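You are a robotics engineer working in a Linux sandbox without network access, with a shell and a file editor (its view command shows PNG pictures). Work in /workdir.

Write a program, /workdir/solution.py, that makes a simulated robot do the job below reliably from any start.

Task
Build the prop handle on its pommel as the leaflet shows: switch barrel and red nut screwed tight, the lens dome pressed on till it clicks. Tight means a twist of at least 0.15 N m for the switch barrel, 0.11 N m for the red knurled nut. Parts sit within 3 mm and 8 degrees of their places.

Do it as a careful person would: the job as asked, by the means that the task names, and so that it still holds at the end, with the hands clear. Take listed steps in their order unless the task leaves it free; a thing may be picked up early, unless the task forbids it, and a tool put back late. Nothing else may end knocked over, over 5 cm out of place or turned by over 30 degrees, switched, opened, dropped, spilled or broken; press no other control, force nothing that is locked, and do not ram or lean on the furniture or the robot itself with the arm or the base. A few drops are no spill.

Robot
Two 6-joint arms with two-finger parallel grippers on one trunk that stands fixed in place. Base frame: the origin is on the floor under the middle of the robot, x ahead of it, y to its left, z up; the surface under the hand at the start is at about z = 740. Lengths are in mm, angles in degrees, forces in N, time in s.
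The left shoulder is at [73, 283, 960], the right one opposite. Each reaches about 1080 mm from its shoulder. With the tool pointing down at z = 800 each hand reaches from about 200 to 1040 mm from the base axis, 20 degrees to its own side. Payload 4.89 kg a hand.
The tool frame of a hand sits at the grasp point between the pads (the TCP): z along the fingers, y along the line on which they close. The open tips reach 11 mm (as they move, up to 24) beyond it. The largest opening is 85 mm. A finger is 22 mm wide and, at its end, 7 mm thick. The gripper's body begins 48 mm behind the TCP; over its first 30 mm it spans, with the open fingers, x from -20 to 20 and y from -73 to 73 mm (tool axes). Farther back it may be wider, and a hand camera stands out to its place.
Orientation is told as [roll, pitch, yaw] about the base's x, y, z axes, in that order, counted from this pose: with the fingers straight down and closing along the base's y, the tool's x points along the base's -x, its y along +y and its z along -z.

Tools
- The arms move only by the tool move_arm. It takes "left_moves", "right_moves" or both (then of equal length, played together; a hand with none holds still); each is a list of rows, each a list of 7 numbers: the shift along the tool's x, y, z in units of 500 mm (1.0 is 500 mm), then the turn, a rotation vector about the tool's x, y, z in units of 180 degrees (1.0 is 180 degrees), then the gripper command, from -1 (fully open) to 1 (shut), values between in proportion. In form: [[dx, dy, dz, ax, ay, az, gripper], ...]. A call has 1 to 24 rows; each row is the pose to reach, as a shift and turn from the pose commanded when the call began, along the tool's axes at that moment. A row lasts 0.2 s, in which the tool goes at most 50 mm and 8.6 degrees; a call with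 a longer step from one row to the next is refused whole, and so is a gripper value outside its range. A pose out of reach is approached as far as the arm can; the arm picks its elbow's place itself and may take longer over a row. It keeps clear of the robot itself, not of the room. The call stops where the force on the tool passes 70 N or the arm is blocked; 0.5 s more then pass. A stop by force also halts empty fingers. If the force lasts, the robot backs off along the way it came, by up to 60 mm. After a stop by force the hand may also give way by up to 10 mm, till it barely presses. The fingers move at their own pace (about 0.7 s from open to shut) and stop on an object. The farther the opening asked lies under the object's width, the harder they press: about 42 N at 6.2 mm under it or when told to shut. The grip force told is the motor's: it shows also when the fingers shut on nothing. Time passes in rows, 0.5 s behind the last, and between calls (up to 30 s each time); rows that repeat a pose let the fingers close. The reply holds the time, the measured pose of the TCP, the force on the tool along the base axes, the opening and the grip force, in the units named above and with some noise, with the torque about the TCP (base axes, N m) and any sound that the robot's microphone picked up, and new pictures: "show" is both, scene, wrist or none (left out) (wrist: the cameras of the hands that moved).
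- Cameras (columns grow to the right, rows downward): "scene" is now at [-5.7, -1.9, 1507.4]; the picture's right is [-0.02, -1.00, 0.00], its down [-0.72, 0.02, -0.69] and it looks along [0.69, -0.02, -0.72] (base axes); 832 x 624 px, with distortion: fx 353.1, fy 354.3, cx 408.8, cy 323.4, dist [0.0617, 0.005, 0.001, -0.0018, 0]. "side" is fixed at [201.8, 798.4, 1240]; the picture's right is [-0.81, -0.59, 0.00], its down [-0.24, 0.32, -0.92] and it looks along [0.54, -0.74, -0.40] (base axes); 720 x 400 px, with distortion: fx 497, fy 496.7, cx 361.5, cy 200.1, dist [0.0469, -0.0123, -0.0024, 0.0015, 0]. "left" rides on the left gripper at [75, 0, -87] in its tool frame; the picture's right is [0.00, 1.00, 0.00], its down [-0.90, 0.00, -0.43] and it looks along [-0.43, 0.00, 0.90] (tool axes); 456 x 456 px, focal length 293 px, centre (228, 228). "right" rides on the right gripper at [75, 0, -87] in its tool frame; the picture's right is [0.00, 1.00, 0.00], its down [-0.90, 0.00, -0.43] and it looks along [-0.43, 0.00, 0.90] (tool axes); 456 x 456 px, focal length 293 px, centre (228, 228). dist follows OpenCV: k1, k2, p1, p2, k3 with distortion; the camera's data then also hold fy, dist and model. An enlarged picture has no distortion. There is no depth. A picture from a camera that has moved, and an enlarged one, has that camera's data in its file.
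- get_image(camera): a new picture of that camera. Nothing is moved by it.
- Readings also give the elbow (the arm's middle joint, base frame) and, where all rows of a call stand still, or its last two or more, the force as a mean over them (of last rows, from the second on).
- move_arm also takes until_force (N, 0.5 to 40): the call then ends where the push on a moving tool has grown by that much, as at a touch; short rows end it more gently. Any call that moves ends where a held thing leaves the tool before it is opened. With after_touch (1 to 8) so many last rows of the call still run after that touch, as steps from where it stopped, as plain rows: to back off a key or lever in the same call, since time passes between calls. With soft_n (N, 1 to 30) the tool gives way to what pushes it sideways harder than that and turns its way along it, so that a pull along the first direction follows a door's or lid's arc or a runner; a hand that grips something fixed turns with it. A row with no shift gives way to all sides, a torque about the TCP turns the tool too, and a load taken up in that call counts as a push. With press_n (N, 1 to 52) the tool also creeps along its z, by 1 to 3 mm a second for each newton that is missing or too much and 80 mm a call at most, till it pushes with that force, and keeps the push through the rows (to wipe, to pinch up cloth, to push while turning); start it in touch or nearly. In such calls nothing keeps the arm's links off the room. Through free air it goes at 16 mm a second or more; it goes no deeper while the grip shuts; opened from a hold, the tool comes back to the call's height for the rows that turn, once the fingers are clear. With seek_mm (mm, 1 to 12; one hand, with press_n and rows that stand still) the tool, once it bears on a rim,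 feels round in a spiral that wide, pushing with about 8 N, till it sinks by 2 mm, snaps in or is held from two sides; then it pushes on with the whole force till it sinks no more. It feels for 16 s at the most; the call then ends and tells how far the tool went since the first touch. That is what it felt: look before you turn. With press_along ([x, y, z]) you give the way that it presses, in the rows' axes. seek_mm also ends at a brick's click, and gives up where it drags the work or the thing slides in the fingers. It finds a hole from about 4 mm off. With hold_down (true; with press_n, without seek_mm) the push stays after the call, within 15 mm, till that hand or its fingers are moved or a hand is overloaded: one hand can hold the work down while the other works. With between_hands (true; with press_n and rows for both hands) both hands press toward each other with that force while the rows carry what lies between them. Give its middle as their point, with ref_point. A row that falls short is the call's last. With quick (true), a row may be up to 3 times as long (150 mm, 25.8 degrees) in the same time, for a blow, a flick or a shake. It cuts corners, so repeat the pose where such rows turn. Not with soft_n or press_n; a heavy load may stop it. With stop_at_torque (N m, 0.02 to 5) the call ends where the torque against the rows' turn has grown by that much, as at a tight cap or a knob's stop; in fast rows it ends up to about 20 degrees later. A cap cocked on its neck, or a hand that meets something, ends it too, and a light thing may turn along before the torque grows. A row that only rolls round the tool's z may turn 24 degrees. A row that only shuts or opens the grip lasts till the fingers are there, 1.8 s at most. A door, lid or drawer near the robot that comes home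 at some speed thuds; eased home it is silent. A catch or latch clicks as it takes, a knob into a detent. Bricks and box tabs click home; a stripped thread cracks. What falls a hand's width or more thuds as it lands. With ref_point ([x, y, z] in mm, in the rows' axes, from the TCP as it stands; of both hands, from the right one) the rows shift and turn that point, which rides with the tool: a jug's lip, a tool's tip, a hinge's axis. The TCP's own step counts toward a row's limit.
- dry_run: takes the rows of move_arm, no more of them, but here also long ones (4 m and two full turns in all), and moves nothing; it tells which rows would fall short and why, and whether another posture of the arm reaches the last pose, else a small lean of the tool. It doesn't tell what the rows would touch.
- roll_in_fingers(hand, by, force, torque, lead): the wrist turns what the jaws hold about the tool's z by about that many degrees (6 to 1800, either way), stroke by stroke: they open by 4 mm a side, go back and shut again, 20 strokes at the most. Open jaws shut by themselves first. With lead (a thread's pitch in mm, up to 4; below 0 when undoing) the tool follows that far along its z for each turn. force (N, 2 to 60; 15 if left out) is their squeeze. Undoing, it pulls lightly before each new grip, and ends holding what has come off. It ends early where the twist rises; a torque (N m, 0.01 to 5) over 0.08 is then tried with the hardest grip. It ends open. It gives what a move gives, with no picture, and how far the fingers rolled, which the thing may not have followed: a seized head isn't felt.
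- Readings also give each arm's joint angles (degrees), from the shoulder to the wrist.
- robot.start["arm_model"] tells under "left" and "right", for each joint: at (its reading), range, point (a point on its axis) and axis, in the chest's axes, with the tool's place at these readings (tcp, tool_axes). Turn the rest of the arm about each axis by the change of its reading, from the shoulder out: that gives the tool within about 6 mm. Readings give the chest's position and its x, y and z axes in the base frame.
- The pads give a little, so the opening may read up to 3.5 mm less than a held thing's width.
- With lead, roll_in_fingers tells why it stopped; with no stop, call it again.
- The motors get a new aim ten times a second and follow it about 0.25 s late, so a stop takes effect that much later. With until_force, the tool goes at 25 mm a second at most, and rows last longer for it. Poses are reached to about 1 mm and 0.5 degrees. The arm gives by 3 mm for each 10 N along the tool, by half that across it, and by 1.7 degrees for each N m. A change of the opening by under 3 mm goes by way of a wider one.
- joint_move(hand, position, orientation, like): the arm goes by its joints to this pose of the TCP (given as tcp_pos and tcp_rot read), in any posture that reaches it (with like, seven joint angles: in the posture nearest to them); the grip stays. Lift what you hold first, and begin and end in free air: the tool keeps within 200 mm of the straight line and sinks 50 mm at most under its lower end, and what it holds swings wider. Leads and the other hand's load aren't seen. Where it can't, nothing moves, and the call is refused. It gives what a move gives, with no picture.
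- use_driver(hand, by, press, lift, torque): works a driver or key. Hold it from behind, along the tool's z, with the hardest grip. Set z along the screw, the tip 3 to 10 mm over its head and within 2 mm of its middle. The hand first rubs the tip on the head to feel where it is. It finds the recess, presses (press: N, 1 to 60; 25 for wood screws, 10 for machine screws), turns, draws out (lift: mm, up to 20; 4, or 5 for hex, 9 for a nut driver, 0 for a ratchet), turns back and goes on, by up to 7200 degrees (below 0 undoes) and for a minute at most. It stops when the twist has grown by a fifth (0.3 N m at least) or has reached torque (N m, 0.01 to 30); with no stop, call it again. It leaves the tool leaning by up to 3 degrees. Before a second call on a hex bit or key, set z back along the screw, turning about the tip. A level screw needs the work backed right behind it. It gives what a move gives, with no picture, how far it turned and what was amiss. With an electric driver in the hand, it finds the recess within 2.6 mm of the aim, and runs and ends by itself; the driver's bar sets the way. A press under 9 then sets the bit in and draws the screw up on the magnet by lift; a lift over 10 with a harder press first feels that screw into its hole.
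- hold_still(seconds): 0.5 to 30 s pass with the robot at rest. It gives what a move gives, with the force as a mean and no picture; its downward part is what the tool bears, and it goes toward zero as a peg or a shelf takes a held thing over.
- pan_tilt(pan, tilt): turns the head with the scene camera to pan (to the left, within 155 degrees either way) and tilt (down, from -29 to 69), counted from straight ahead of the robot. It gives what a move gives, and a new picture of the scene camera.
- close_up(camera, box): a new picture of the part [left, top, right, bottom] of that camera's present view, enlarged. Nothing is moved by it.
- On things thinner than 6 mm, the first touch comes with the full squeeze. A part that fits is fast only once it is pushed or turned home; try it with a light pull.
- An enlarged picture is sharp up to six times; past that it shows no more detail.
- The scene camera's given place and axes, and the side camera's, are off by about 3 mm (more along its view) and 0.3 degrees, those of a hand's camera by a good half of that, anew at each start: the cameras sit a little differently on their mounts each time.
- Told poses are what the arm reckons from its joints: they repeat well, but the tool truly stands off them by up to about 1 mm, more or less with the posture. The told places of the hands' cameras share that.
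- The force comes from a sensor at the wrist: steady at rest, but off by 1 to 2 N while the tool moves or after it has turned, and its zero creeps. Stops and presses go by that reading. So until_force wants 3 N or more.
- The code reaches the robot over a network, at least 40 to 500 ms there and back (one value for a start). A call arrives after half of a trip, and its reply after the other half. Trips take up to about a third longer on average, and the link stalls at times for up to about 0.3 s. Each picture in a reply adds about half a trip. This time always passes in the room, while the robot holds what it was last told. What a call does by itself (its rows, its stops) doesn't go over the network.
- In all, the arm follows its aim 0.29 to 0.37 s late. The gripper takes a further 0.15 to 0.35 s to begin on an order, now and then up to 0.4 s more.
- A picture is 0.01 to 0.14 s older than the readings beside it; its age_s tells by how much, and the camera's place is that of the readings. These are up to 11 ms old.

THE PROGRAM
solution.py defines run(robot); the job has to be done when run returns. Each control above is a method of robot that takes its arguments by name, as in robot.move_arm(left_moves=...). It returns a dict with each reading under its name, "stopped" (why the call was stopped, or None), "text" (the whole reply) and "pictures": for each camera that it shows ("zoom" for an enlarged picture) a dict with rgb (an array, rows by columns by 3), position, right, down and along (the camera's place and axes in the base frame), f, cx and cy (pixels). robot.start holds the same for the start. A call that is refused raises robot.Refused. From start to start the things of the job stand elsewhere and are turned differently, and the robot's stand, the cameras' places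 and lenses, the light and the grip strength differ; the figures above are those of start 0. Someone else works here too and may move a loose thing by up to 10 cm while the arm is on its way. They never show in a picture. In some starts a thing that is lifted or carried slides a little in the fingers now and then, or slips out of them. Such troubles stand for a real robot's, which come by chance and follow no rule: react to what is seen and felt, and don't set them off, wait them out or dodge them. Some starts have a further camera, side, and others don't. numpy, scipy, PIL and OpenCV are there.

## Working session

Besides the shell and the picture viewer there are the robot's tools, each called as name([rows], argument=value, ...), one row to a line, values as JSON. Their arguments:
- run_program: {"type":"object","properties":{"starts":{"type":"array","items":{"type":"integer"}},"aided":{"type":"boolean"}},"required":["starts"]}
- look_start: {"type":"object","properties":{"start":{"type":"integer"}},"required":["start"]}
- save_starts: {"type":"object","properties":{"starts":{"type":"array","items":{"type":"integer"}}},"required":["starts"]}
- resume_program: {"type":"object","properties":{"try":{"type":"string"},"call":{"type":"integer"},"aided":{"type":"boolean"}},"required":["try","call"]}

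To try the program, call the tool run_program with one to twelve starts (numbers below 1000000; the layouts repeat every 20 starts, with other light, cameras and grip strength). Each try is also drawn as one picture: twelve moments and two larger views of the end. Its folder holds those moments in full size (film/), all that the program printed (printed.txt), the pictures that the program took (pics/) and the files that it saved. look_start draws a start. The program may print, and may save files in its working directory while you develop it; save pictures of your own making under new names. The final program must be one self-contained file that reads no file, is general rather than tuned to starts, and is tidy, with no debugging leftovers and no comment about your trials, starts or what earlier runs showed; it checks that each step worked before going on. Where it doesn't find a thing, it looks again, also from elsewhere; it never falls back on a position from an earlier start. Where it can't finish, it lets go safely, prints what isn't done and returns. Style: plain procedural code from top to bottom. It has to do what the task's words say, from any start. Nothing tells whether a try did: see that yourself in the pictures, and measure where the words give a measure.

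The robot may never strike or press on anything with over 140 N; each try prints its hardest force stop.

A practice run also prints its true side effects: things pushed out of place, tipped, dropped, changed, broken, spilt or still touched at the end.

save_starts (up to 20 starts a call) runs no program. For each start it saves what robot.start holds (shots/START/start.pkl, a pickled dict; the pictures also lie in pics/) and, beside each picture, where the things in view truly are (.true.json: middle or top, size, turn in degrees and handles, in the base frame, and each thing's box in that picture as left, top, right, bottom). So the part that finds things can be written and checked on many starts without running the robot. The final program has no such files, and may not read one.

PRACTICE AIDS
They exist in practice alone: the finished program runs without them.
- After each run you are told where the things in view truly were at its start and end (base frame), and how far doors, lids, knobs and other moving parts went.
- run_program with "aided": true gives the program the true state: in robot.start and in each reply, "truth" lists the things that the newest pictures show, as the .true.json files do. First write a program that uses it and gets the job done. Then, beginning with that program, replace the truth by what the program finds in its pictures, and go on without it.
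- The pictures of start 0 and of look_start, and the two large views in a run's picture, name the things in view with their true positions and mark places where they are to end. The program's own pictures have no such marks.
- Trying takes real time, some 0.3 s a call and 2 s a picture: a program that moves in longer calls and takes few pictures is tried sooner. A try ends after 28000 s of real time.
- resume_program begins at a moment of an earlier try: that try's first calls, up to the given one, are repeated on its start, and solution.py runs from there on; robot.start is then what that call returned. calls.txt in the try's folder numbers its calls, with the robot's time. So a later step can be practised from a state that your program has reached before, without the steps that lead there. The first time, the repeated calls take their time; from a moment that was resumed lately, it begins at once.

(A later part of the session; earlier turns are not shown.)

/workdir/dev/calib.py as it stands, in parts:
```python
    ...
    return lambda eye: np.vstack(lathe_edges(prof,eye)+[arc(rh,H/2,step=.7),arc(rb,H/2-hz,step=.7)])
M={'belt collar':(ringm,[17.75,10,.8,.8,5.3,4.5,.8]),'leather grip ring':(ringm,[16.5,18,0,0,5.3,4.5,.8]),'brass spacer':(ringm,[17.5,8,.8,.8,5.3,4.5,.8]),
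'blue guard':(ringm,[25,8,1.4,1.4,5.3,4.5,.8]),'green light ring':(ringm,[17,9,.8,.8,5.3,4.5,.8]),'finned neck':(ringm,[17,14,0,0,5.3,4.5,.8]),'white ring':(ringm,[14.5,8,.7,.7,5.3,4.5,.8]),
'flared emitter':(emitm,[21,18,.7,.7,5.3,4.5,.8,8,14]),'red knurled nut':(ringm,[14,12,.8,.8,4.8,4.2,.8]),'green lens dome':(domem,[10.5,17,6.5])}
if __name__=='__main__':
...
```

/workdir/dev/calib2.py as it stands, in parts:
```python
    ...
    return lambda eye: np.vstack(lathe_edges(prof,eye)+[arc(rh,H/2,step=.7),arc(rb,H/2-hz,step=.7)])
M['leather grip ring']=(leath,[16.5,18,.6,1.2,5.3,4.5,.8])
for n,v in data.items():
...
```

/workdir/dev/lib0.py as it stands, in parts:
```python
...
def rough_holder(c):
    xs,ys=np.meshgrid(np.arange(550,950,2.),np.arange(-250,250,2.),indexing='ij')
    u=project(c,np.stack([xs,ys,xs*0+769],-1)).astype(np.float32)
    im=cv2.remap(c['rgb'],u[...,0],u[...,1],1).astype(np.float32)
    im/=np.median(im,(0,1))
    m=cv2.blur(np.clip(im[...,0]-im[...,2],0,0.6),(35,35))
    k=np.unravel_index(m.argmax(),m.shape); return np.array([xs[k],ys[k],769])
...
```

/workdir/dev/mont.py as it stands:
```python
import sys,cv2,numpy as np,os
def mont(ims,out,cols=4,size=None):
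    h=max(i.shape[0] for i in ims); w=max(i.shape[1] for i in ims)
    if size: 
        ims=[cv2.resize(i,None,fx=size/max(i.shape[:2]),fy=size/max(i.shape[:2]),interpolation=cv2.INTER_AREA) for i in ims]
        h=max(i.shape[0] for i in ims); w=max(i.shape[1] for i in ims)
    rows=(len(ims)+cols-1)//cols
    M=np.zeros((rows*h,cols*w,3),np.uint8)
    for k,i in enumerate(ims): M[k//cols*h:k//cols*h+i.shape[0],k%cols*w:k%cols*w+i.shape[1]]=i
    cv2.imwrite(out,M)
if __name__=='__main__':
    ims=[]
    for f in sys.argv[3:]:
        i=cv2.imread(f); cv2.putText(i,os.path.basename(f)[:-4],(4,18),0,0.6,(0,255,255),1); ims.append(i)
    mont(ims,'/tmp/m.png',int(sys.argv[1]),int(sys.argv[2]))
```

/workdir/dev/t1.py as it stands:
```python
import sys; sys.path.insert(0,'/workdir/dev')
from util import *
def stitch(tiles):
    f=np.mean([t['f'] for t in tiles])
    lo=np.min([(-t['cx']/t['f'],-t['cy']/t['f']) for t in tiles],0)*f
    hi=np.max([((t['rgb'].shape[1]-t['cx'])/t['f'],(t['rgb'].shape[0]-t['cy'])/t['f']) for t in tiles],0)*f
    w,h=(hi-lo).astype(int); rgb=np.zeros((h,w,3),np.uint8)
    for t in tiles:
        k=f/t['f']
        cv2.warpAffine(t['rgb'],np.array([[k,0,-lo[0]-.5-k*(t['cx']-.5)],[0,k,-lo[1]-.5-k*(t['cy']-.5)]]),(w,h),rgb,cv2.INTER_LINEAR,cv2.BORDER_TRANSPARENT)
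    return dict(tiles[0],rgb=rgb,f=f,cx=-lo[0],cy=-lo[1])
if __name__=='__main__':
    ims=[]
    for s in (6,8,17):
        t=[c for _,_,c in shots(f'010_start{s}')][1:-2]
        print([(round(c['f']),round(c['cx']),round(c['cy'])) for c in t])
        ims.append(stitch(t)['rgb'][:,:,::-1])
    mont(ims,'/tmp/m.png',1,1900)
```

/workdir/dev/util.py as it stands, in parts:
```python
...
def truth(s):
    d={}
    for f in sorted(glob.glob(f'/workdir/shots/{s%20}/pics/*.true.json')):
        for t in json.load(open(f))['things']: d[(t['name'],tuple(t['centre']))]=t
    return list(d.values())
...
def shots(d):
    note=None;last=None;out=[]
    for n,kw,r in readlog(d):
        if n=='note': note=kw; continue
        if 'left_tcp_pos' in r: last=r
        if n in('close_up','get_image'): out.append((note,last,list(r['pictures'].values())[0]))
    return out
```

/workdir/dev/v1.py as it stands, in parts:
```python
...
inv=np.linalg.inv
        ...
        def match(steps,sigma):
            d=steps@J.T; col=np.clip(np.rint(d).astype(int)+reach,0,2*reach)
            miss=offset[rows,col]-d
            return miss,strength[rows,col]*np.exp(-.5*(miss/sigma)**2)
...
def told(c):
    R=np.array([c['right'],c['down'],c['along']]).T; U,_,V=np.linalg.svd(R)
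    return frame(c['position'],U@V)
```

View /tmp/m.png

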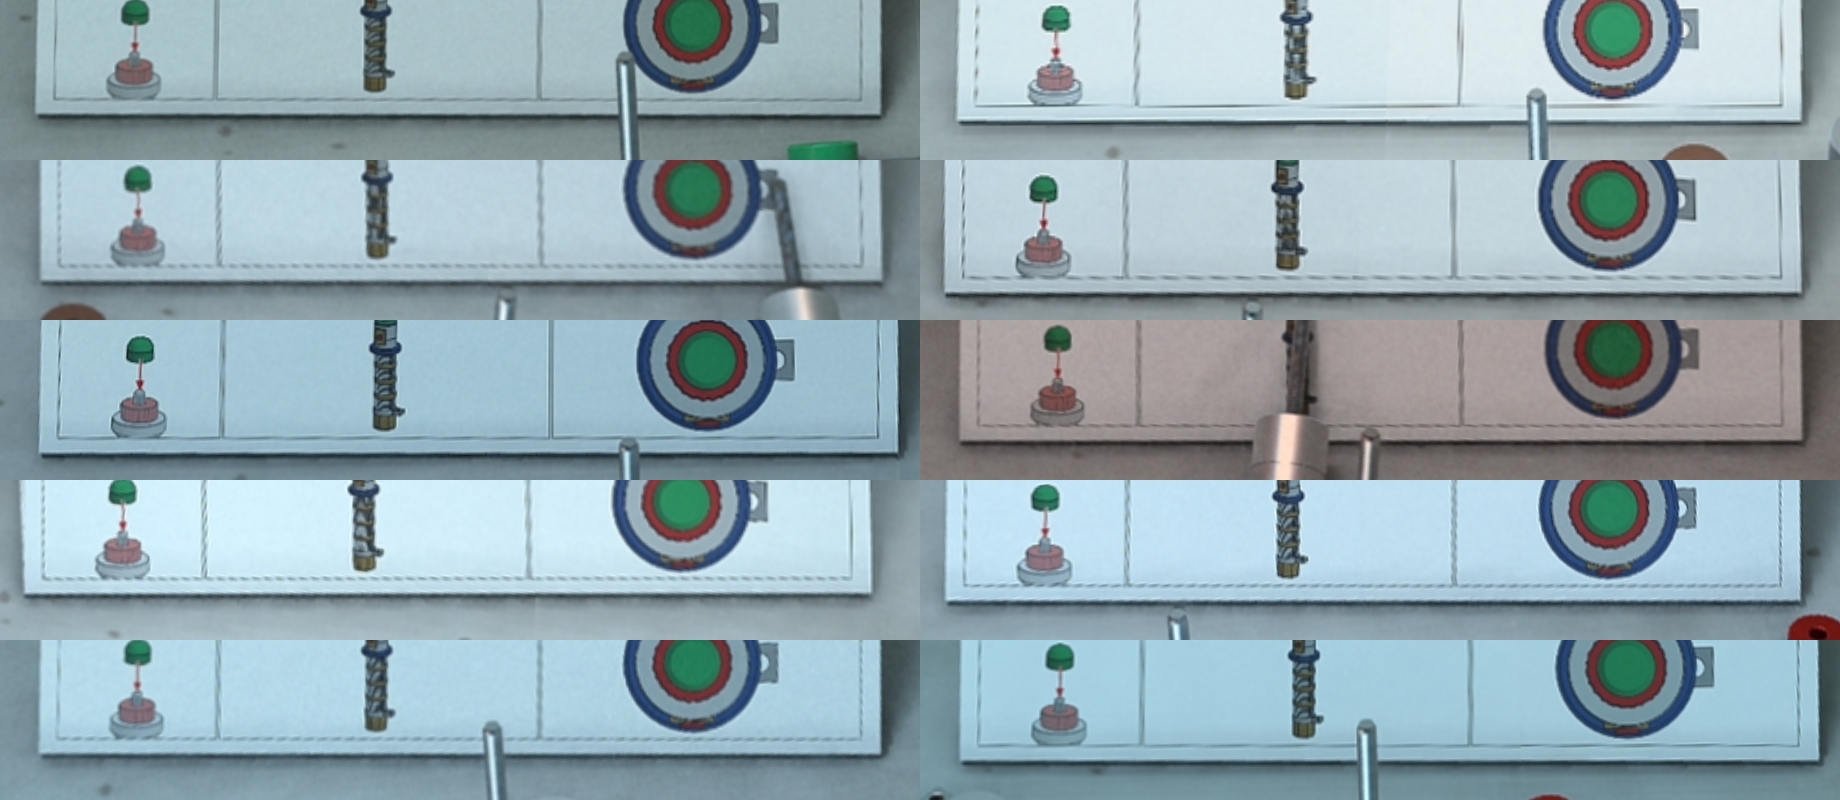

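```bash
mkdir -p /workdir/src && cd /workdir && cat > src/a_base.py <<'E'
"""Builds the prop handle on its pommel, by sight and by feel.

Lengths are in mm and angles in degrees. Poses are 4 x 4 matrices in the base frame. A part's
frame sits in the middle of its body, with z along its bore and x towards its lug or switch.
"""
from functools import partial
from itertools import product

import cv2
import numpy as np
from numpy.lib.stride_tricks import sliding_window_view
from numpy.linalg import inv, norm
from scipy.sparse.csgraph import dijkstra
from scipy.spatial.transform import Rotation

COLLAR, LEATHER, BRASS, GUARD = "belt collar", "leather grip ring", "brass spacer", "blue guard"
BARREL, GREEN, NECK, WHITE = "switch barrel", "green light ring", "finned neck", "white ring"
EMITTER, NUT, DOME = "flared emitter", "red knurled nut", "lens dome"
ORDER = [COLLAR, LEATHER, BRASS, LEATHER, BRASS, LEATHER, BRASS, LEATHER, GUARD,
         BARREL, GREEN, NECK, WHITE, EMITTER, NUT, DOME]

# band: the heights between which the fingers hold the part; tint: its colour over its brightness.
PARTS = {
    COLLAR: dict(radius=17.75, height=10, bevel=(0.55, 0.8), band=(-5, 5), tint=(1, 1, 1)),
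    LEATHER: dict(radius=16.5, height=18, bevel=(0.8, 1.2), band=(-9, 9), tint=(1.45, 0.85, 0.7)),
    BRASS: dict(radius=17.5, height=8, bevel=(0.55, 0.8), band=(-4, 4), tint=(1.5, 1.07, 0.43)),
    GUARD: dict(radius=25, height=8, bevel=(1.5, 1.6), band=(-4, 3.5), tint=(0.4, 0.8, 1.8)),
    BARREL: dict(radius=17.75, height=40, bevel=(0.75, 0.8), band=(20, 89), tint=(1, 1, 1)),
    GREEN: dict(radius=17, height=9, bevel=(0.55, 0.8), band=(-4.5, 4.5), tint=(0.35, 1.7, 0.95)),
    NECK: dict(radius=17, height=14, bevel=(0.1, 0.1), band=(-7, 7), tint=(1, 1, 1)),
    WHITE: dict(radius=14.5, height=8, bevel=(0.6, 0.7), band=(-4, 4), tint=(1, 1, 1)),
    EMITTER: dict(radius=21, height=18, bevel=(0.5, 0.6), band=(0, 9), tint=(1, 1, 1)),
    NUT: dict(radius=14.2, height=12, bevel=(0.4, 1.1), band=(-6, 6), tint=(2.4, 0.3, 0.3)),
    DOME: dict(radius=10.5, height=17, bevel=(0, 0), band=(-8.5, -1), tint=(0.35, 1.7, 0.95)),
}
FACING = {COLLAR: -90, BARREL: 180}     # where the leaflet's view from above has the lug and the switch
TIGHT = {BARREL: 0.15, NUT: 0.11}       # N m
TURNS = {BARREL: 3, NUT: 6}
PITCH = 1.25
ROD_RADIUS = 3.95
BARREL_TIP = 91                         # the tip of the barrel's own rod, in the barrel's frame

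# Heights over the table, and the board's outline round the holder.
BOARD_TOP, HOLDER_TOP, POMMEL_TOP, ROD_TIP = 11, 29.4, 35, 159.2
BOARD_X, BOARD_Y = (-180, 98), 360
TABLE_X, TABLE_Y = (-238, 500), 627
LEAFLET_WIDTH, LEAFLET_HEIGHT, LEAFLET_LEAN = 422, 302, 26.8

X, Y, Z = np.eye(3)
DOWN = np.diag([-1.0, 1.0, -1.0])
SIDE = {"left": 1, "right": -1}
OPEN, SHUT = 85, 0

rig = {}        # the robot, its last readings, and what is known of its hands and cameras
world = {}      # what has been seen on the table, and what has been built
rng = np.random.default_rng(0)


# ---------------------------------------------------------------- geometry

def unit(v):
    v = np.asarray(v, float)
    return v / np.maximum(norm(v, axis=-1, keepdims=True), 1e-12)


def turn(vector):
    return Rotation.from_rotvec(np.radians(vector)).as_matrix()


def about(axis, angles):
    return turn(np.multiply.outer(angles, axis))


def frame(position=(0, 0, 0), axes=np.eye(3)):
    shape = np.broadcast_shapes(np.shape(position)[:-1], np.shape(axes)[:-2])
    pose = np.zeros(shape + (4, 4))
    pose[..., :3, :3], pose[..., :3, 3], pose[..., 3, 3] = axes, position, 1
    return pose


def place(pose):
    return pose[..., :3, 3]


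def apply(pose, points):
    offset = place(pose) if pose.ndim == 2 else place(pose)[..., None, :]
    return np.asarray(points, float) @ np.swapaxes(pose[..., :3, :3], -1, -2) + offset


def raised(pose, height):
    return frame(np.multiply.outer(height, Z)) @ pose


def swung(pose, centre, angles):
    """The pose turned about the vertical through a point."""
    return frame(centre, about(Z, angles)) @ frame(-centre) @ pose


def wrap(angle):
    return (angle + 180) % 360 - 180


def yaw(pose):
    return np.degrees(np.arctan2(pose[..., 1, 0], pose[..., 0, 0]))


def tilt(pose):
    return np.degrees(np.arccos(np.clip(pose[..., 2, 2], -1, 1)))


def angle_between(a, b):
    trace = (a[..., :3, :3] * b[..., :3, :3]).sum((-1, -2))
    return np.degrees(np.arccos(np.clip((trace - 1) / 2, -1, 1)))


def upright(pose):
    return frame(place(pose), about(Z, yaw(pose)))


def box(pose, low, high):
    """A solid: the way into its frame, its half sizes and the rounding of its upright edges."""
    return inv(pose @ frame(np.add(low, high) / 2)), np.subtract(high, low) / 2, 0


def cylinder(pose, radius, low, high):
    return box(pose, (-radius, -radius, low), (radius, radius, high))[:2] + (radius,)


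def distance(points, solids):
    """Signed distance from each point to the nearest solid."""
    flat = np.reshape(points, (-1, 3)).T.astype(np.float32)
    nearest = np.full(flat.shape[1], 1e4, np.float32)
    for inward, half, rounding in solids:
        inward = inward.astype(np.float32)
        x, y, z = np.abs(inward[:3, :3] @ flat + inward[:3, 3:]) - half[:, None].astype(np.float32)
        side = corner_distance(x + rounding, y + rounding) - rounding
        nearest = np.minimum(nearest, corner_distance(side, z))
    return nearest.reshape(np.shape(points)[:-1])


def corner_distance(a, b):
    return np.sqrt(np.maximum(a, 0) ** 2 + np.maximum(b, 0) ** 2) + np.minimum(np.maximum(a, b), 0)


# ---------------------------------------------------------------- shapes
# An outline is an array of rows [point, direction] along the edges that show from a viewpoint.

def arc(radius, height, step, start=-np.pi, end=np.pi, x=0):
    count = round(radius * (end - start) / step)
    a = start + (np.arange(count) + 0.5) * (end - start) / max(count, 1)
    c, s = np.cos(a), np.sin(a)
    return np.stack([x + radius * c, radius * s, height + 0 * a, -s, c, 0 * a], 1)


def lines(corners, step):
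    corners, edges = np.asarray(corners, float), []
    for a, b in zip(corners, corners[1:]):
        count = round(norm(b - a) / step)
        s = (np.arange(count)[:, None] + 0.5) / max(count, 1)
        edges.append(np.hstack([a + s * (b - a), unit(b - a) + 0 * s]))
    return np.vstack(edges)


def lathe(profile, eye, step):
    """Outline of a convex turned body, from its (radius, height) profile going upward."""
    r, h = np.array([(0, profile[0][1]), *profile, (0, profile[-1][1])], float).T
    out, up, towards = np.diff(h), -np.diff(r), np.arctan2(eye[1], eye[0])
    limit = (out * r[:-1] - up * (eye[2] - h[:-1])) / np.maximum(out * np.hypot(*eye[:2]), 1e-9)
    shown = np.arccos(np.clip(limit, -1, 1))
    sharp = np.abs(np.diff(np.arctan2(up, out))) > 0.4
    edges = []
    for k in range(1, len(r) - 1):
        least, most = sorted(shown[k - 1:k + 1])
        for a, b in [(-most, most)] if sharp[k - 1] else [(least, most), (-most, -least)]:
            edges.append(arc(r[k], h[k], step, towards + a, towards + b))
    for k, sign in product(np.flatnonzero(np.abs(limit) < 1), (1, -1)):
        a = towards + sign * shown[k]
        edges.append(lines([(r[j] * np.cos(a), r[j] * np.sin(a), h[j]) for j in (k, k + 1)], step))
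    return np.vstack(edges)


def body_profile(kind):
    radius, top, (inset, drop) = PARTS[kind]["radius"], PARTS[kind]["height"] / 2, PARTS[kind]["bevel"]
    if kind == DOME:
        a = np.linspace(0, 1.5, 10)
        return [(radius, -top), *zip(radius * np.cos(a), top - 10.2 * (1 - np.sin(a)))]
    bottom = 0 if kind == EMITTER else -top
    return [(radius - inset, bottom), (radius, bottom + drop), (radius, top - drop), (radius - inset, top)]


def rod_outline(eye, step=0.4, low=-9, tip=0):
    return lathe([(ROD_RADIUS, low), (ROD_RADIUS, tip - 2.15), (3.05, tip)], eye, step)


def marker_outline(kind, eye, step=0.6):
    """The collar's lug or the barrel's switch plate."""
    if kind == COLLAR:
        z = 2.8 * np.sign(eye[2])
        rim = lines([(17, 6.75, z), (30.5, 6.75, z), (30.5, -6.75, z), (17, -6.75, z)], step)
        return np.vstack([rim, arc(3.6, z, step, x=24.25)])
    return lines([(20, 7, 17), (20, 7, -3), (20, -7, -3), (20, -7, 17), (20, 7, 17)], step)


def part_outline(kind, eye, step=1.2, marker=False):
    profile, face = body_profile(kind), np.sign(eye[2])
    radius, top = PARTS[kind]["radius"], PARTS[kind]["height"] / 2
    towards = np.arctan2(eye[1], eye[0])
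    details = [np.empty((0, 6))]
    if face < 0 or kind not in (BARREL, DOME):
        mouth, bore = (5, 4.25) if kind in (BARREL, NUT, DOME) else (5.35, 4.5)
        details += [arc(mouth, face * top, 0.6 * step), arc(bore, face * (top - 0.85), 0.6 * step)]
    if kind == DOME:
        details.append(arc(radius, profile[1][1], step, towards - 1.3, towards + 1.3))
    if kind == EMITTER:
        details.append(lathe([(14, -top), (14, 0)], eye, step))
    if kind == BARREL:
        details.append(arc(radius, -5, step, towards - 1.3, towards + 1.3))
        details += [rod_outline(eye, step, top, BARREL_TIP), arc(3.05, BARREL_TIP, 0.3 * step)]
    if marker and kind in FACING:
        details.append(marker_outline(kind, eye))
    details = np.vstack(details)
    body = cylinder(frame(), radius - 0.5, profile[0][1] + 1, profile[-1][1] - 1)
    shown = np.ones(len(details), bool) if kind == DOME else in_sight(details[:, :3], eye, [body])
    return np.vstack([lathe(profile, eye, step), details[shown]])


def in_sight(points, eye, solids):
    along = np.geomspace(1, 60, 14)[:, None, None] * unit(eye - points)
    return distance(points + along, solids).min(0) > 0


def board_outline(eye):
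    near, far = BOARD_X
    octagon = about(Z, np.arange(0, 361, 45)) @ (45, 0, HOLDER_TOP)
    top = [(x, s * BOARD_Y, BOARD_TOP) for x, s in ((near, 1), (far, 1), (far, -1), (near, -1), (near, 1))]
    return np.vstack([lines(octagon, 1), lines(top, 5), lines([(near, BOARD_Y, 0), (near, -BOARD_Y, 0)], 5)])


def leaflet_corners():
    top = about(Y, LEAFLET_LEAN) @ Z * LEAFLET_HEIGHT
    half = Y * LEAFLET_WIDTH / 2
    return np.array([top - half, -half, half, top + half])


def hull(kind):
    """Points that span the surface of a part."""
    rims = body_profile(kind) + {EMITTER: [(14, -9)], BARREL: [(ROD_RADIUS, BARREL_TIP)]}.get(kind, [])
    points = [arc(r, h, r * np.pi / 8)[:, :3] for r, h in rims]
    if kind == COLLAR:
        points.append(list(product([30.5], (-6.75, 6.75), (-2.8, 2.8))))
    return np.vstack(points)


def part_solids(kind, pose, margin=0):
    top = PARTS[kind]["height"] / 2 + margin
    solids = [cylinder(pose, PARTS[kind]["radius"] + margin, -top, top)]
    if kind == COLLAR:
        solids.append(box(pose, np.subtract((0, -6.75, -3), margin), np.add((30.5, 6.75, 3), margin)))
    if kind == BARREL:
        solids.append(box(pose, np.subtract((0, -7, -3), margin), np.add((21, 7, 17), margin)))
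        solids.append(cylinder(pose, ROD_RADIUS + 2 * margin, 0, BARREL_TIP + margin))
    return solids


E
cat > src/b_vision.py <<'E'
# ---------------------------------------------------------------- fitting outlines to pictures

def make_view(rgb, camera, f, centre):
    """A pinhole picture with its colour gradients, scaled by the picture's own grain."""
    tone = cv2.GaussianBlur(np.sqrt(rgb.astype(np.float32) + 8), (0, 0), 0.9)
    tone = 1.5 * tone - 0.5 * tone.mean(2, keepdims=True)
    gx, gy = cv2.Sobel(tone, -1, 1, 0), cv2.Sobel(tone, -1, 0, 1)
    grain = np.median(norm(np.hypot(gx[::3, ::3], gy[::3, ::3]), axis=2)) + 0.05
    return dict(rgb=rgb, camera=camera, f=f, centre=np.subtract(centre, 0.5), gx=gx / grain, gy=gy / grain,
                grey=np.median(rgb[::4, ::4], (0, 1)) + 1)


def project(view, points):
    local = apply(inv(view["camera"]), points)
    return view["centre"] + view["f"] * local[..., :2] / np.maximum(local[..., 2:], 1)


def sample(image, pixels):
    pixels = np.asarray(pixels, np.float32)
    return cv2.remap(image, pixels[..., 0], pixels[..., 1], cv2.INTER_LINEAR, borderMode=cv2.BORDER_REPLICATE)


def sight_axes(view, point):
    """Axes with z along the line of sight to a point and x level."""
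    along = unit(point - place(view["camera"]))
    across = unit(np.cross(along, Z + 1e-6 * X))
    return np.column_stack([across, np.cross(along, across), along])


def edge_table(view, points, directions, reach):
    """For each outline point and each shift across the outline: the nearest picture edge and its strength."""
    pixels = project(view, points)
    tangent = unit(project(view, points + 0.1 * directions) - pixels)[:, None]
    normal = tangent[..., ::-1] * (1, -1)
    shifts = np.arange(-reach - 1, reach + 2.0)
    probe = pixels[:, None] + shifts[:, None] * normal
    gx, gy = (sum(sample(view[g], probe + k * tangent) for k in (-2, 0, 2)) / 3 for g in ("gx", "gy"))
    across, along = (norm(gx * d[..., :1] + gy * d[..., 1:], axis=2) for d in (normal, tangent))
    a, b, c = across[:, :-2], across[:, 1:-1], across[:, 2:]
    peak = (b > a) & (b >= c) & (b > 1.5) & (along[:, 1:-1] < 0.5 * b)
    offset = np.where(peak, shifts[1:-1] + 0.5 * (a - c) / np.minimum(a - 2 * b + c, -1e-6), 0)
    strength = np.where(peak, b * b / (b * b + 9), 0)
    index = np.arange(b.shape[1])
    before = np.maximum.accumulate(np.where(peak, index, -9999), 1)
    after = np.minimum.accumulate(np.where(peak, index, 9999)[:, ::-1], 1)[:, ::-1]
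    nearest = np.clip(np.where(index - before < after - index, before, after), 0, index[-1])
    return normal[:, 0], np.take_along_axis(offset, nearest, 1), np.take_along_axis(strength, nearest, 1)


def match_edges(shifts, offset, strength, width):
    """How far each shifted outline point is from its nearest edge, and the weight of that match."""
    rows, reach = np.arange(len(offset)), offset.shape[1] // 2
    columns = np.clip(np.rint(shifts).astype(int) + reach, 0, 2 * reach)
    miss = offset[rows, columns] - shifts
    return miss, strength[rows, columns] * np.exp(-0.5 * (miss / width) ** 2)


def fit(outline, views, guess, spread, axes=np.eye(3), rounds=3, tries=30):
    """The pose that lays an outline on the edges in the views, and the share of it that lies on edges.

    spread: how far the guess may be off, along and about the three axes.
    """
    basis = np.kron(np.eye(2), axes.T) * np.array(spread)[:, None]
    state, pose, score = np.zeros(6), guess, 0.0
    for width in [*0.45 ** np.arange(rounds - 1), 0.1]:
        seen = []
        for view in views:
            edges = outline(apply(inv(pose), place(view["camera"])))
            points, directions = apply(pose, edges[:, :3]), edges[:, 3:] @ pose[:3, :3].T
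            pixels = project(view, points)
            motion = basis[:, None, :3] + np.cross(np.radians(basis[:, None, 3:]), points - place(pose))
            flow = (project(view, points + 0.001 * motion) - pixels) * 1000
            inside = ((pixels > 2) & (pixels < np.subtract(view["rgb"].shape[1::-1], 3))).all(1)
            if inside.sum() > max(5, 0.4 * len(inside)):
                seen.append((view, points[inside], directions[inside], flow[:, inside]))
        if not seen:
            return pose, 0.0
        size = width * np.sqrt(np.mean([(flow ** 2).sum(0).mean() for *_, flow in seen]))
        tables = []
        for view, points, directions, flow in seen:
            normal, *table = edge_table(view, points, directions, int(np.clip(3 * size + 4, 6, 110)))
            tables.append([(flow * normal).sum(2).T, *table])
        slope, offset, strength = map(np.concatenate, zip(*tables))
        squares = (slope[:, :, None] * slope[:, None]).reshape(-1, 36)
        steps = np.vstack([np.zeros(6), rng.normal(size=(tries - 1, 6)) * width])
        for k in range(14):
            blur = np.geomspace(1.5, max(1.5, 0.6 * size), tries)[:, None] ** max(0, 1 - k / 10)
            miss, weight = match_edges(steps @ slope.T, offset, strength, blur)
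            pull = blur ** 2 * len(slope) / 100
            stiffness = (weight @ squares).reshape(-1, 6, 6) + pull[..., None] * np.eye(6)
            load = (weight * miss) @ slope - pull * (state + steps)
            steps += np.linalg.solve(stiffness, load[..., None])[..., 0]
        scores = match_edges(steps @ slope.T, offset, strength, 1)[1].mean(1)
        best = np.argmax(scores - 0.005 * ((state + steps) ** 2).sum(1))
        state, score = state + steps[best], scores[best]
        change = state @ basis
        pose = frame(place(guess) + change[:3], turn(change[3:]) @ guess[:3, :3])
    return pose, score


def best_of(results):
    return max(results, key=lambda result: result[1])


# ---------------------------------------------------------------- recognising parts

def tint_match(view, kind, points):
    """How well the picture has a part's colour at each of these points, from 0 to 1."""
    colours = (sample(view["rgb"], project(view, points)[None])[0] + 4.0) / (view["grey"] + 4)
    seen = colours / colours.mean(1, keepdims=True) - 1
    wanted = np.subtract(PARTS[kind]["tint"], 1)
    depth = np.clip(seen @ wanted / (wanted @ wanted + 1e-9), 0.65, 1.4)
    return 1 / (1 + (norm(seen - depth[:, None] * wanted, axis=1) / (0.24 + 0.1 * norm(wanted) ** 2)) ** 4)


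def edge_maps(view, point, half):
    """Edge strength round a point for eight directions, at one pixel to the mm."""
    scale = view["f"] / norm(point - place(view["camera"]))
    rows, columns = np.mgrid[-half:half + 1, -half:half + 1]
    plane = apply(frame(point, sight_axes(view, point)), np.dstack([columns, rows, 0 * rows]))
    patch = sample(cv2.GaussianBlur(view["rgb"], (0, 0), 0.3 * scale), project(view, plane))
    patch = make_view(patch, frame(), 1, (0, 0))
    channel = np.hypot(patch["gx"], patch["gy"]).argmax(2)[..., None]
    gx, gy = (np.take_along_axis(patch[g], channel, 2)[..., 0] for g in ("gx", "gy"))
    level = np.median(np.hypot(gx, gy)[half - 40:half + 40, half - 40:half + 40]) + 0.01
    thin = cv2.Canny(*(np.clip(g * 20 / level, -2e4, 2e4).astype(np.int16) for g in (gx, gy)), 20, 30, L2gradient=True)
    strength = thin * (1 - 1 / (1 + (gx ** 2 + gy ** 2) / (3 * level) ** 2))
    maps = [strength * np.maximum(0, -np.cos(2 * np.arctan2(gy, gx) - k * np.pi / 4)) ** 2 for k in range(8)]
    return np.array([cv2.blur(cv2.dilate(m, np.ones((3, 3))), (3, 3)) for m in maps]).astype(np.uint8)


def rough_poses(view, kind, near, slack):
    """Slides a part's outline, in every attitude, over the picture: the best upright pose and two others."""
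    half = slack + (130 if kind == BARREL else 40)
    windows = sliding_window_view(edge_maps(view, near, half), (2 * slack + 1,) * 2, (1, 2))[..., ::2, ::2]
    axes, depth = sight_axes(view, near), norm(near - place(view["camera"]))
    level = np.degrees(np.arccos(axes[2, 2]))
    spins = np.arange(0, 360, 4 if kind == BARREL else 15)
    found = []
    for lean in np.arange(level % 12, 180, 12):
        if lean < min(level, 84) and kind not in (BARREL, EMITTER, DOME):
            continue
        edges = part_outline(kind, about(X, -lean) @ (0, 0, -depth), 3)
        ends = [(edges[:, :3] + k * edges[:, 3:]) @ about(X, lean).T for k in (0, 0.1)]
        spot, ahead = (np.outer(np.exp(1j * np.radians(spins)), p @ (1, 1j, 0) / (1 + p[:, 2] / depth)) for p in ends)
        direction = np.rint(np.angle(ahead - spot) * 8 / np.pi).astype(int) % 8
        row, column = (np.clip(np.rint(v).astype(int) + half - slack, 0, 2 * (half - slack))
                       for v in (spot.imag, spot.real))
        for spin, votes in zip(spins, windows[direction, row, column].sum(1, np.uint16)):
            y, x = np.multiply(np.unravel_index(votes.argmax(), votes.shape), 2) - slack
            found.append((votes.max() / len(edges), lean, spin, x, y, 0))
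    found = np.array(found)
    poses = frame(near, axes) @ frame(found[:, 3:], about(Z, found[:, 2]) @ about(X, found[:, 1]))
    chosen = [poses[tilt(poses).argmin()]]
    for _ in range(2):
        found[poses[:, :3, 2] @ chosen[-1][:3, 2] > np.cos(np.radians(14)), 0] = 0
        chosen.append(poses[found[:, 0].argmax()])
    return chosen


def settled(view, kind, pose):
    """Slides a pose along the line of sight until the part rests on the holder, the board or the table."""
    points = apply(pose, hull(kind))
    lowest = points[:, 2].min()
    foot = points[points[:, 2] < lowest + 0.5].mean(0)
    ray = place(pose) - place(view["camera"])
    shifts = []
    for level in (HOLDER_TOP, BOARD_TOP, 0):
        shift = ray * (place(world["board"])[2] + level - lowest) / ray[2]
        x, y, _ = apply(inv(world["board"]), foot + shift)
        outside = max(BOARD_X[0] - x, x - BOARD_X[1], abs(y) - BOARD_Y)
        if {HOLDER_TOP: np.hypot(x, y) < 45, BOARD_TOP: outside < 2, 0: outside > -2}[level]:
            shifts.append(shift)
    shift = min(shifts, key=norm, default=np.zeros(3))
    return frame(shift) @ pose if norm(shift) < 0.03 * norm(ray) else pose


def find_marker(view, kind, pose):
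    """Turns a pose about its own axis until x points at the lug or the switch; also tells how well that shows."""
    results = []
    for spin in range(0, 360, 15):
        guess = pose @ frame(axes=about(Z, spin))
        if kind == BARREL:
            plate = apply(guess, list(product([20], (-5, 5), (0, 5, 10, 15))))
            facing = unit(apply(inv(guess), place(view["camera"]))[:2] - (20, 0))[0]
            if facing < 0.1 or tint_match(view, BRASS, plate).mean() < 0.4:
                continue
        results.append(fit(partial(marker_outline, kind), [view], guess, (0.2, 0.2, 0.2, 0, 0, 6), pose[:3, :3], 2, 8))
    found, score = best_of(results + [(pose, 0)])
    return frame(place(pose), found[:3, :3]), score


def recognise(view, kind, near, slack):
    """The pose in which a part of this kind best explains the picture round a point, and how well it does."""
    outline, axes, results = partial(part_outline, kind), sight_axes(view, near), []
    for guess, freedom in zip(rough_poses(view, kind, near, slack), (0, 6, 6)):
        pose, score = fit(outline, [view], guess, (1.5, 1.5, 6, freedom, freedom, freedom), axes, tries=16)
        colour = tint_match(view, kind, apply(pose, 0.6 * hull(kind))).mean()
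        results.append((pose, (score - 0.008 * freedom) * min(1, 0.2 + 1.2 * colour)))
    pose, score = best_of(results)
    if tilt(pose) > 90 and kind not in (BARREL, EMITTER, DOME):
        pose = pose @ frame(axes=about(X, 180))
    return settled(view, kind, upright(pose) if tilt(pose) < 6 else pose), score


def silhouette(mask, view, points, value):
    corners = np.clip(project(view, points), -1e5, 1e5).astype(np.int32)
    cv2.fillConvexPoly(mask, cv2.convexHull(corners), value)


def busy_spots(view):
    """Points just over the table where the picture has edges that the furniture doesn't explain."""
    board, eye = world["board"], place(view["camera"])
    xs, ys = np.mgrid[TABLE_X[0] - 20:TABLE_X[1], -TABLE_Y:TABLE_Y]
    grid = apply(board, np.dstack([xs, ys, 0 * xs + 16]))
    mask = np.zeros(view["rgb"].shape[:2], np.uint8)
    table = product((TABLE_X[0] + 6, TABLE_X[1]), (12 - TABLE_Y, TABLE_Y - 12), [0])
    silhouette(mask, view, apply(board, list(table)), 1)
    corners = np.array(list(product(BOARD_X, (-BOARD_Y, BOARD_Y), [0])))
    section = np.array(list(product((-2, 2), (-2, 2), (-1, BOARD_TOP + 1))))
    known = [np.vstack([corners[a] + section, corners[b] + section]) for a, b in ((0, 1), (2, 3), (0, 2), (1, 3))]
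    for radius, top in ((47, HOLDER_TOP + 1), (20, stack_top() - board[2, 3]), (6, rod_tip()[2] - board[2, 3])):
        known.append(np.vstack([arc(radius, height, 3)[:, :3] for height in (BOARD_TOP, top)]))
    for points in known:
        silhouette(mask, view, apply(board, points), 0)
    silhouette(mask, view, apply(world["leaflet"], leaflet_corners() * 1.03 - 6 * X), 0)
    mask[:8] = mask[-8:] = 0
    edges = mask * np.clip(norm(np.hypot(view["gx"], view["gy"]), axis=2) / 4 - 0.8, 0, 1)
    edges[:, [0, -1]] = 0
    density = cv2.GaussianBlur(sample(edges, project(view, grid)), (0, 0), 12)
    peaks = (density == cv2.dilate(density, np.ones((21, 21)))) & (density > 0.04)
    spots = grid[peaks][np.argsort(-density[peaks])][:30]
    return [spot for spot in spots if view["f"] > 0.5 * norm(spot - eye)]


def find_parts(view):
    """Looks for the parts that are still loose and enters them in the world."""
    disc = np.vstack([arc(radius, 0, 2)[:, :3] for radius in (3, 6, 9)])
    needed = ORDER[len(world["built"]):]
    options, spots = [], busy_spots(view)
    for spot, kind in product(spots, dict.fromkeys(needed)):
        if tint_match(view, kind, spot + disc).mean() > 0.25:
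            pose, score = recognise(view, kind, spot + 12 * Z * (kind == BARREL), 24 if kind == BARREL else 14)
            options.append(dict(kind=kind, pose=pose, score=score))
    options = sorted((part for part in options if part["score"] > 0.4), key=lambda part: -part["score"])
    loose = []
    for part in options + world["loose"]:
        apart = all(norm(place(part["pose"] - other["pose"])) > 24 for other in loose)
        if apart and part["kind"] in needed:
            needed.remove(part["kind"])
            loose.append(part)
    world["loose"] = loose
    world["options"], world["spots"] = options, spots


def stack_top():
    return place(world["board"])[2] + POMMEL_TOP + sum(PARTS[kind]["height"] for kind, _ in world["built"])


def rod_tip():
    for kind, pose in world["built"]:
        if kind == BARREL:
            return place(pose) + BARREL_TIP * Z
    return place(world["board"]) + ROD_TIP * Z


E
cat > dev/t4.py <<'E'
import os; os.environ['OPENBLAS_NUM_THREADS']='1'
import sys,time; sys.path.insert(0,'/workdir/dev')
from util import *
from t1 import stitch
from lib0 import rough_holder
from v1 import told
for f in('a_base','b_vision'): exec(compile(open(f'/workdir/src/{f}.py').read(),f,'exec'))
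def draw(view,edges,T,im,col=(0,0,255)):
    E=edges(apply(inv(T),view['camera'][:3,3]))
    for u in project(view,apply(T,E[:,:3])):
        if abs(u).max()<5000: cv2.circle(im,(int(round(u[0]*16)),int(round(u[1]*16))),7,col,-1,cv2.LINE_AA,4)
def centre(p): return apply(p['pose'],{BARREL:(0,0,35.5)}.get(p['kind'],(0,0,0)))
ims=[]
for s in map(int,sys.argv[1:]):
    sh=[c for _,_,c in shots(f'010_start{s}')]; c=stitch(sh[1:-2]); H=rough_holder(sh[0])
    H0=np.array([round((H[0]-637)/50)*50+637.5,round((H[1]+2)/50)*50-2,740])
    t0=time.time()
    v=make_view(c['rgb'],told(c),c['f'],(c['cx'],c['cy']))
    T,sc=fit(board_outline,[v],frame(H0),[6,6,6,.3,.3,1],rounds=4,tries=80)
    world.update(board=frame(H0,about(Z,yaw(T))),built=[],loose=[]); v['camera']=world['board']@inv(T)@v['camera']
    E=lines(leaflet_corners()*(.4,1,.4),4)
    L,ls=best_of([fit(lambda e:E,[v],frame(H0+[185,y,0]),[20,25,0,0,0,5],rounds=5) for y in(-100,-50,0,50,100)]); world['leaflet']=L
    find_parts(v)
    print('start',s,'board',place(T)-H0,round(yaw(T),1),round(sc,2),'leaf',place(L)-H0,round(ls,2),'spots',len(world['spots']),'n',len(world['loose']),'%.1fs'%(time.time()-t0))
    im=np.ascontiguousarray(c['rgb'][:,:,::-1]); draw(v,board_outline,world['board'],im)
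    for p in world['spots']: cv2.circle(im,tuple(project(v,p).astype(int).tolist()),3,(0,255,255),-1)
    for p in world['loose']: draw(v,partial(part_outline,p['kind']),p['pose'],im)
    ok=[]
    for t in truth(s):
        near=[p for p in world['options'] if norm(centre(p)-t['centre'])<25 ]
        got=[p for p in world['loose'] if p['kind'] in t['name'] and norm(centre(p)-t['centre'])<25]
        if not got or norm(centre(got[0])-t['centre'])>(9 if 'collar' in t['name'] else 4) or abs(tilt(got[0]['pose'])-t['tilt'])>6 or near[0] is not got[0] or (len(near)>1 and near[1]['kind']!=near[0]['kind'] and near[1]['score']>near[0]['score']-.08):
            print('  ','OK ' if got else 'MISS',t['name'],t['centre'],t['tilt'],[(p['kind'][:5],round(float(p['score']),2),(centre(p)-t['centre']).round().tolist(),round(tilt(p['pose']))) for p in near[:3]])
        if got: ok.append(f"{t['name'][:3]}{got[0]['score']:.2f}")
    print('   ',*sorted(ok))
    ims.append(im[:520,200:-200])
mont(ims[:4],'/tmp/m.png',1)
E
python3 dev/t4.py 0 4 8 19 2 & python3 dev/t4.py 6 7 9 12 17 > /tmp/o2; wait; cat /tmp/o2
```

```text
start 0 board [3.91345633 3.83676355 1.03518006] -0.2 0.82 leaf [168.67981355  84.16474808   0.        ] 0.95 spots 24 n 16 13.0s
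   MISS belt collar [596.0, 353.0, 752.0] 21 [('finne', 0.76, [8.0, -0.0, 0.0], 20), ('belt ', 0.53, [12.0, 3.0, -7.0], 0), ('switc', 0.48, [13.0, 3.0, -7.0], 138)]
   OK  green light ring [892.0, -94.0, 754.0] 37 [('flare', 0.69, [20.0, 3.0, 2.0], 39), ('finne', 0.68, [14.0, 0.0, 2.0], 39), ('lens ', 0.53, [-4.0, -6.0, -1.0], 39)]
    blu0.67 bra0.74 bra0.80 bra0.84 fin0.83 fla0.71 gre0.51 gre0.76 lea0.74 lea0.75 lea0.76 lea0.77 red0.78 swi0.51 whi0.71
start 4 board [ 8.0110986  -1.8092777  -3.84061976] -0.0 0.8 leaf [188.41813437  -1.72080212   0.        ] 0.95 spots 30 n 16 13.9s
   OK  leather grip ring [805.0, 84.0, 749.0] 0 [('leath', 0.62, [-2.0, -0.0, 0.0], 0), ('brass', 0.62, [9.0, 1.0, -5.0], 0)]
   OK  leather grip ring [498.0, -20.0, 756.0] 29 [('leath', 0.68, [2.0, 1.0, -0.0], 29), ('brass', 0.65, [4.0, -0.0, -6.0], 22)]
   OK  brass spacer [492.0, -95.0, 749.0] 19 [('brass', 0.77, [1.0, 0.0, -1.0], 15), ('leath', 0.73, [-3.0, 1.0, 7.0], 33)]
   MISS white ring [677.0, -169.0, 755.0] 0 [('white', 0.72, [-1.0, 0.0, 0.0], 0), ('belt ', 0.46, [-7.0, 2.0, 5.0], 13), ('finne', 0.44, [-4.0, -1.0, 13.0], 87)]
   OK  red knurled nut [752.0, -521.0, 746.0] 0 [('red k', 0.66, [-3.0, 2.0, 2.0], 8)]
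   OK  green lens dome [593.0, -149.0, 759.0] 0 [('lens ', 0.76, [-6.0, 2.0, 5.0], 36)]
    bel0.79 blu0.72 bra0.77 bra0.83 bra0.84 fin0.80 fla0.74 gre0.73 gre0.76 lea0.62 lea0.68 lea0.77 lea0.78 red0.66 swi0.57
start 8 board [-3.41911294  6.73170269 -1.41941906] 0.2 0.76 leaf [182.65945383  -4.93683438   0.        ] 0.89 spots 25 n 16 12.5s
   MISS belt collar [920.0, 298.0, 745.0] 0 [('belt ', 0.52, [2.0, 4.0, 0.0], 0), ('finne', 0.46, [-4.0, 2.0, 2.0], 0)]
   MISS brass spacer [841.0, -30.0, 754.0] 38 [('brass', 0.52, [-4.0, 0.0, 0.0], 43)]
   MISS switch barrel [899.0, 34.0, 782.0] 59 []
    blu0.60 bra0.75 bra0.80 fin0.77 fla0.71 gre0.73 gre0.79 lea0.69 lea0.71 lea0.74 lea0.75 red0.77 whi0.76
start 19 board [ 2.80235213 -0.46731176 11.07703078] -0.0 0.77 leaf [158.33097038   0.37994701   0.        ] 0.93 spots 30 n 16 17.2s
   MISS belt collar [789.0, 244.0, 756.0] 0 [('belt ', 0.73, [-5.0, -5.0, 0.0], 0), ('belt ', 0.72, [6.0, -2.0, -11.0], 0), ('finne', 0.65, [-10.0, -7.0, 2.0], 0)]
   OK  brass spacer [780.0, 355.0, 755.0] 0 [('brass', 0.83, [11.0, 5.0, -11.0], 0), ('brass', 0.8, [-1.0, -0.0, 0.0], 0), ('leath', 0.42, [-11.0, -5.0, 5.0], 0)]
   MISS finned neck [502.0, -167.0, 756.0] 36 [('belt ', 0.59, [2.0, -1.0, -5.0], 21), ('flare', 0.45, [-4.0, 1.0, -4.0], 16)]
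   MISS switch barrel [436.0, -264.0, 757.0] 90 [('switc', 0.56, [-0.0, 2.0, 1.0], 89)]
   OK  red knurled nut [784.0, -29.0, 757.0] 0 [('red k', 0.79, [10.0, -0.0, -11.0], 0)]
    blu0.78 bra0.83 bra0.83 bra0.84 fla0.77 gre0.72 gre0.83 lea0.70 lea0.77 lea0.78 lea0.78 red0.79 whi0.77
start 2 board [-0.52103876  0.2819828  -1.2555563 ] -0.2 0.89 leaf [171.27255626  57.28264031   0.        ] 0.77 spots 30 n 16 18.0s
   MISS belt collar [571.0, 354.0, 745.0] 0 [('belt ', 0.76, [-5.0, -1.0, 0.0], 0), ('finne', 0.74, [-8.0, -3.0, 2.0], 0), ('flare', 0.54, [-13.0, -8.0, 7.0], 14)]
   MISS white ring [690.0, -115.0, 755.0] 0 [('white', 0.75, [-1.0, 0.0, 0.0], 0), ('belt ', 0.49, [-7.0, 2.0, 5.0], 13), ('switc', 0.41, [10.0, -1.0, -14.0], 133)]
   OK  green lens dome [724.0, -424.0, 753.0] 36 [('lens ', 0.8, [-4.0, 3.0, 0.0], 48)]
    blu0.78 bra0.89 bra0.89 bra0.90 fin0.78 fla0.79 gre0.80 gre0.82 lea0.81 lea0.82 lea0.82 lea0.83 red0.82 swi0.65
start 6 board [-5.26993477 -4.80730413  3.9379419 ] 0.0 0.79 leaf [185.94541099 -46.45761812   0.        ] 0.94 spots 30 n 16 18.2s
   MISS belt collar [480.0, 401.0, 756.0] 0 [('finne', 0.75, [3.0, -1.0, 2.0], 0), ('belt ', 0.73, [6.0, 1.0, 0.0], 0), ('white', 0.46, [-16.0, -10.0, 8.0], 52)]
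   OK  green light ring [749.0, -77.0, 751.0] 23 [('green', 0.7, [-1.0, 1.0, -0.0], 23), ('lens ', 0.67, [-3.0, 7.0, 2.0], 43)]
   MISS finned neck [449.0, 66.0, 754.0] 28 [('finne', 0.67, [0.0, -0.0, -2.0], 20), ('belt ', 0.6, [2.0, -0.0, -4.0], 17), ('flare', 0.43, [-4.0, -4.0, 0.0], 27)]
   MISS flared emitter [730.0, 120.0, 760.0] 0 [('flare', 0.71, [-1.0, -0.0, 0.0], 0), ('white', 0.5, [-17.0, -11.0, 4.0], 46)]
   OK  green lens dome [462.0, 123.0, 759.0] 0 [('lens ', 0.76, [1.0, 0.0, -3.0], 36)]
    blu0.72 bra0.70 bra0.88 bra0.89 gre0.70 gre0.76 lea0.80 lea0.81 lea0.81 lea0.82 red0.84 swi0.64 whi0.82
start 7 board [-2.34035594  0.50887583  4.79602052] -0.5 0.78 leaf [187.52329172  88.98551699   0.        ] 0.96 spots 30 n 16 20.2s
   MISS belt collar [557.0, 271.0, 756.0] 0 [('finne', 0.5, [-17.0, 7.0, 2.0], 52), ('belt ', 0.46, [-13.0, 7.0, 1.0], 52), ('white', 0.45, [-9.0, 3.0, -2.0], 53)]
   OK  finned neck [819.0, -276.0, 758.0] 0 [('finne', 0.83, [-4.0, 0.0, 0.0], 0), ('finne', 0.81, [-4.0, 0.0, 0.0], 0), ('belt ', 0.65, [13.0, -6.0, -13.0], 0)]
   MISS white ring [632.0, -353.0, 744.0] 0 [('white', 0.69, [-4.0, 1.0, 0.0], 0), ('belt ', 0.46, [-9.0, 6.0, 5.0], 15)]
   MISS flared emitter [848.0, 81.0, 755.0] 38 [('white', 0.66, [-5.0, -1.0, -3.0], 41), ('belt ', 0.62, [-10.0, -7.0, 0.0], 43), ('flare', 0.59, [-9.0, -4.0, 5.0], 138)]
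   MISS switch barrel [611.0, 43.0, 806.0] 0 [('switc', 0.55, [1.0, -0.0, 0.0], 0), ('switc', 0.49, [2.0, -0.0, 0.0], 0)]
   OK  green lens dome [862.0, -74.0, 748.0] 0 [('lens ', 0.81, [-12.0, 0.0, 5.0], 53)]
    blu0.77 bra0.81 bra0.83 bra0.83 fin0.83 gre0.70 gre0.81 lea0.74 lea0.77 lea0.77 lea0.79 red0.80
start 9 board [ 2.320167   -0.64193241  4.79827395] -0.3 0.88 leaf [203.16381569 -19.29611954   0.        ] 0.9 spots 30 n 16 18.0s
   MISS belt collar [751.0, 236.0, 751.0] 21 [('white', 0.62, [-8.0, -15.0, 1.0], 44), ('belt ', 0.61, [-12.0, -12.0, 5.0], 44), ('finne', 0.55, [-4.0, -9.0, 2.0], 24)]
   MISS white ring [759.0, -158.0, 744.0] 0 [('white', 0.72, [-2.0, -0.0, 0.0], 0), ('finne', 0.47, [-20.0, -0.0, 13.0], 46)]
   MISS switch barrel [706.0, -428.0, 806.0] 0 [('switc', 0.68, [-3.0, -1.0, 0.0], 0)]
   OK  green lens dome [732.0, -219.0, 759.0] 0 [('lens ', 0.79, [1.0, -1.0, -6.0], 52)]
    blu0.75 bra0.85 bra0.87 bra0.88 fin0.85 fla0.83 gre0.79 gre0.85 lea0.79 lea0.80 lea0.81 lea0.83 red0.89
start 12 board [-1.02705233 -6.11874971  7.84316148] -0.3 0.79 leaf [190.43812401 -84.9476297    0.        ] 0.96 spots 30 n 16 16.1s
   MISS belt collar [543.0, 227.0, 751.0] 19 [('finne', 0.44, [6.0, 4.0, -4.0], 0), ('white', 0.41, [-10.0, -10.0, 3.0], 55)]
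   OK  brass spacer [831.0, 100.0, 755.0] 0 [('brass', 0.83, [11.0, 1.0, -11.0], 0), ('brass', 0.81, [-1.0, -0.0, 0.0], 0), ('leath', 0.46, [-12.0, -2.0, 5.0], 0)]
   MISS finned neck [642.0, -304.0, 758.0] 0 [('finne', 0.64, [-2.0, 1.0, 0.0], 0), ('belt ', 0.54, [-15.0, 5.0, -4.0], 87)]
    blu0.57 bra0.62 bra0.77 bra0.83 fla0.80 gre0.73 gre0.81 lea0.77 lea0.78 lea0.79 lea0.81 red0.70 swi0.61 whi0.77
start 17 board [ 2.00922868 -5.71313388  0.58057841] -0.0 0.75 leaf [175.65912552  26.19885201   0.        ] 0.95 spots 30 n 16 17.0s
   MISS belt collar [651.0, 259.0, 756.0] 0 [('belt ', 0.73, [-6.0, 2.0, 0.0], 0), ('finne', 0.61, [-10.0, 1.0, 2.0], 0), ('flare', 0.51, [-16.0, -1.0, 6.0], 10)]
   OK  leather grip ring [850.0, 318.0, 755.0] 26 [('leath', 0.53, [-1.0, -0.0, -0.0], 25), ('brass', 0.48, [13.0, 2.0, -1.0], 39)]
   MISS white ring [726.0, -44.0, 755.0] 0 [('white', 0.71, [-1.0, 0.0, 0.0], 0), ('belt ', 0.48, [-7.0, 1.0, 5.0], 12), ('finne', 0.41, [-11.0, 1.0, 6.0], 11)]
   MISS flared emitter [824.0, 29.0, 760.0] 0 [('flare', 0.62, [-2.0, 0.0, 0.0], 0)]
   OK  switch barrel [523.0, -111.0, 795.0] 0 [('switc', 0.51, [0.0, 2.0, 0.0], 0), ('finne', 0.48, [-1.0, 2.0, -21.0], 0)]
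    blu0.67 bra0.76 bra0.80 bra0.81 fin0.82 gre0.68 gre0.76 lea0.53 lea0.64 lea0.76 lea0.78 red0.64 swi0.51
```

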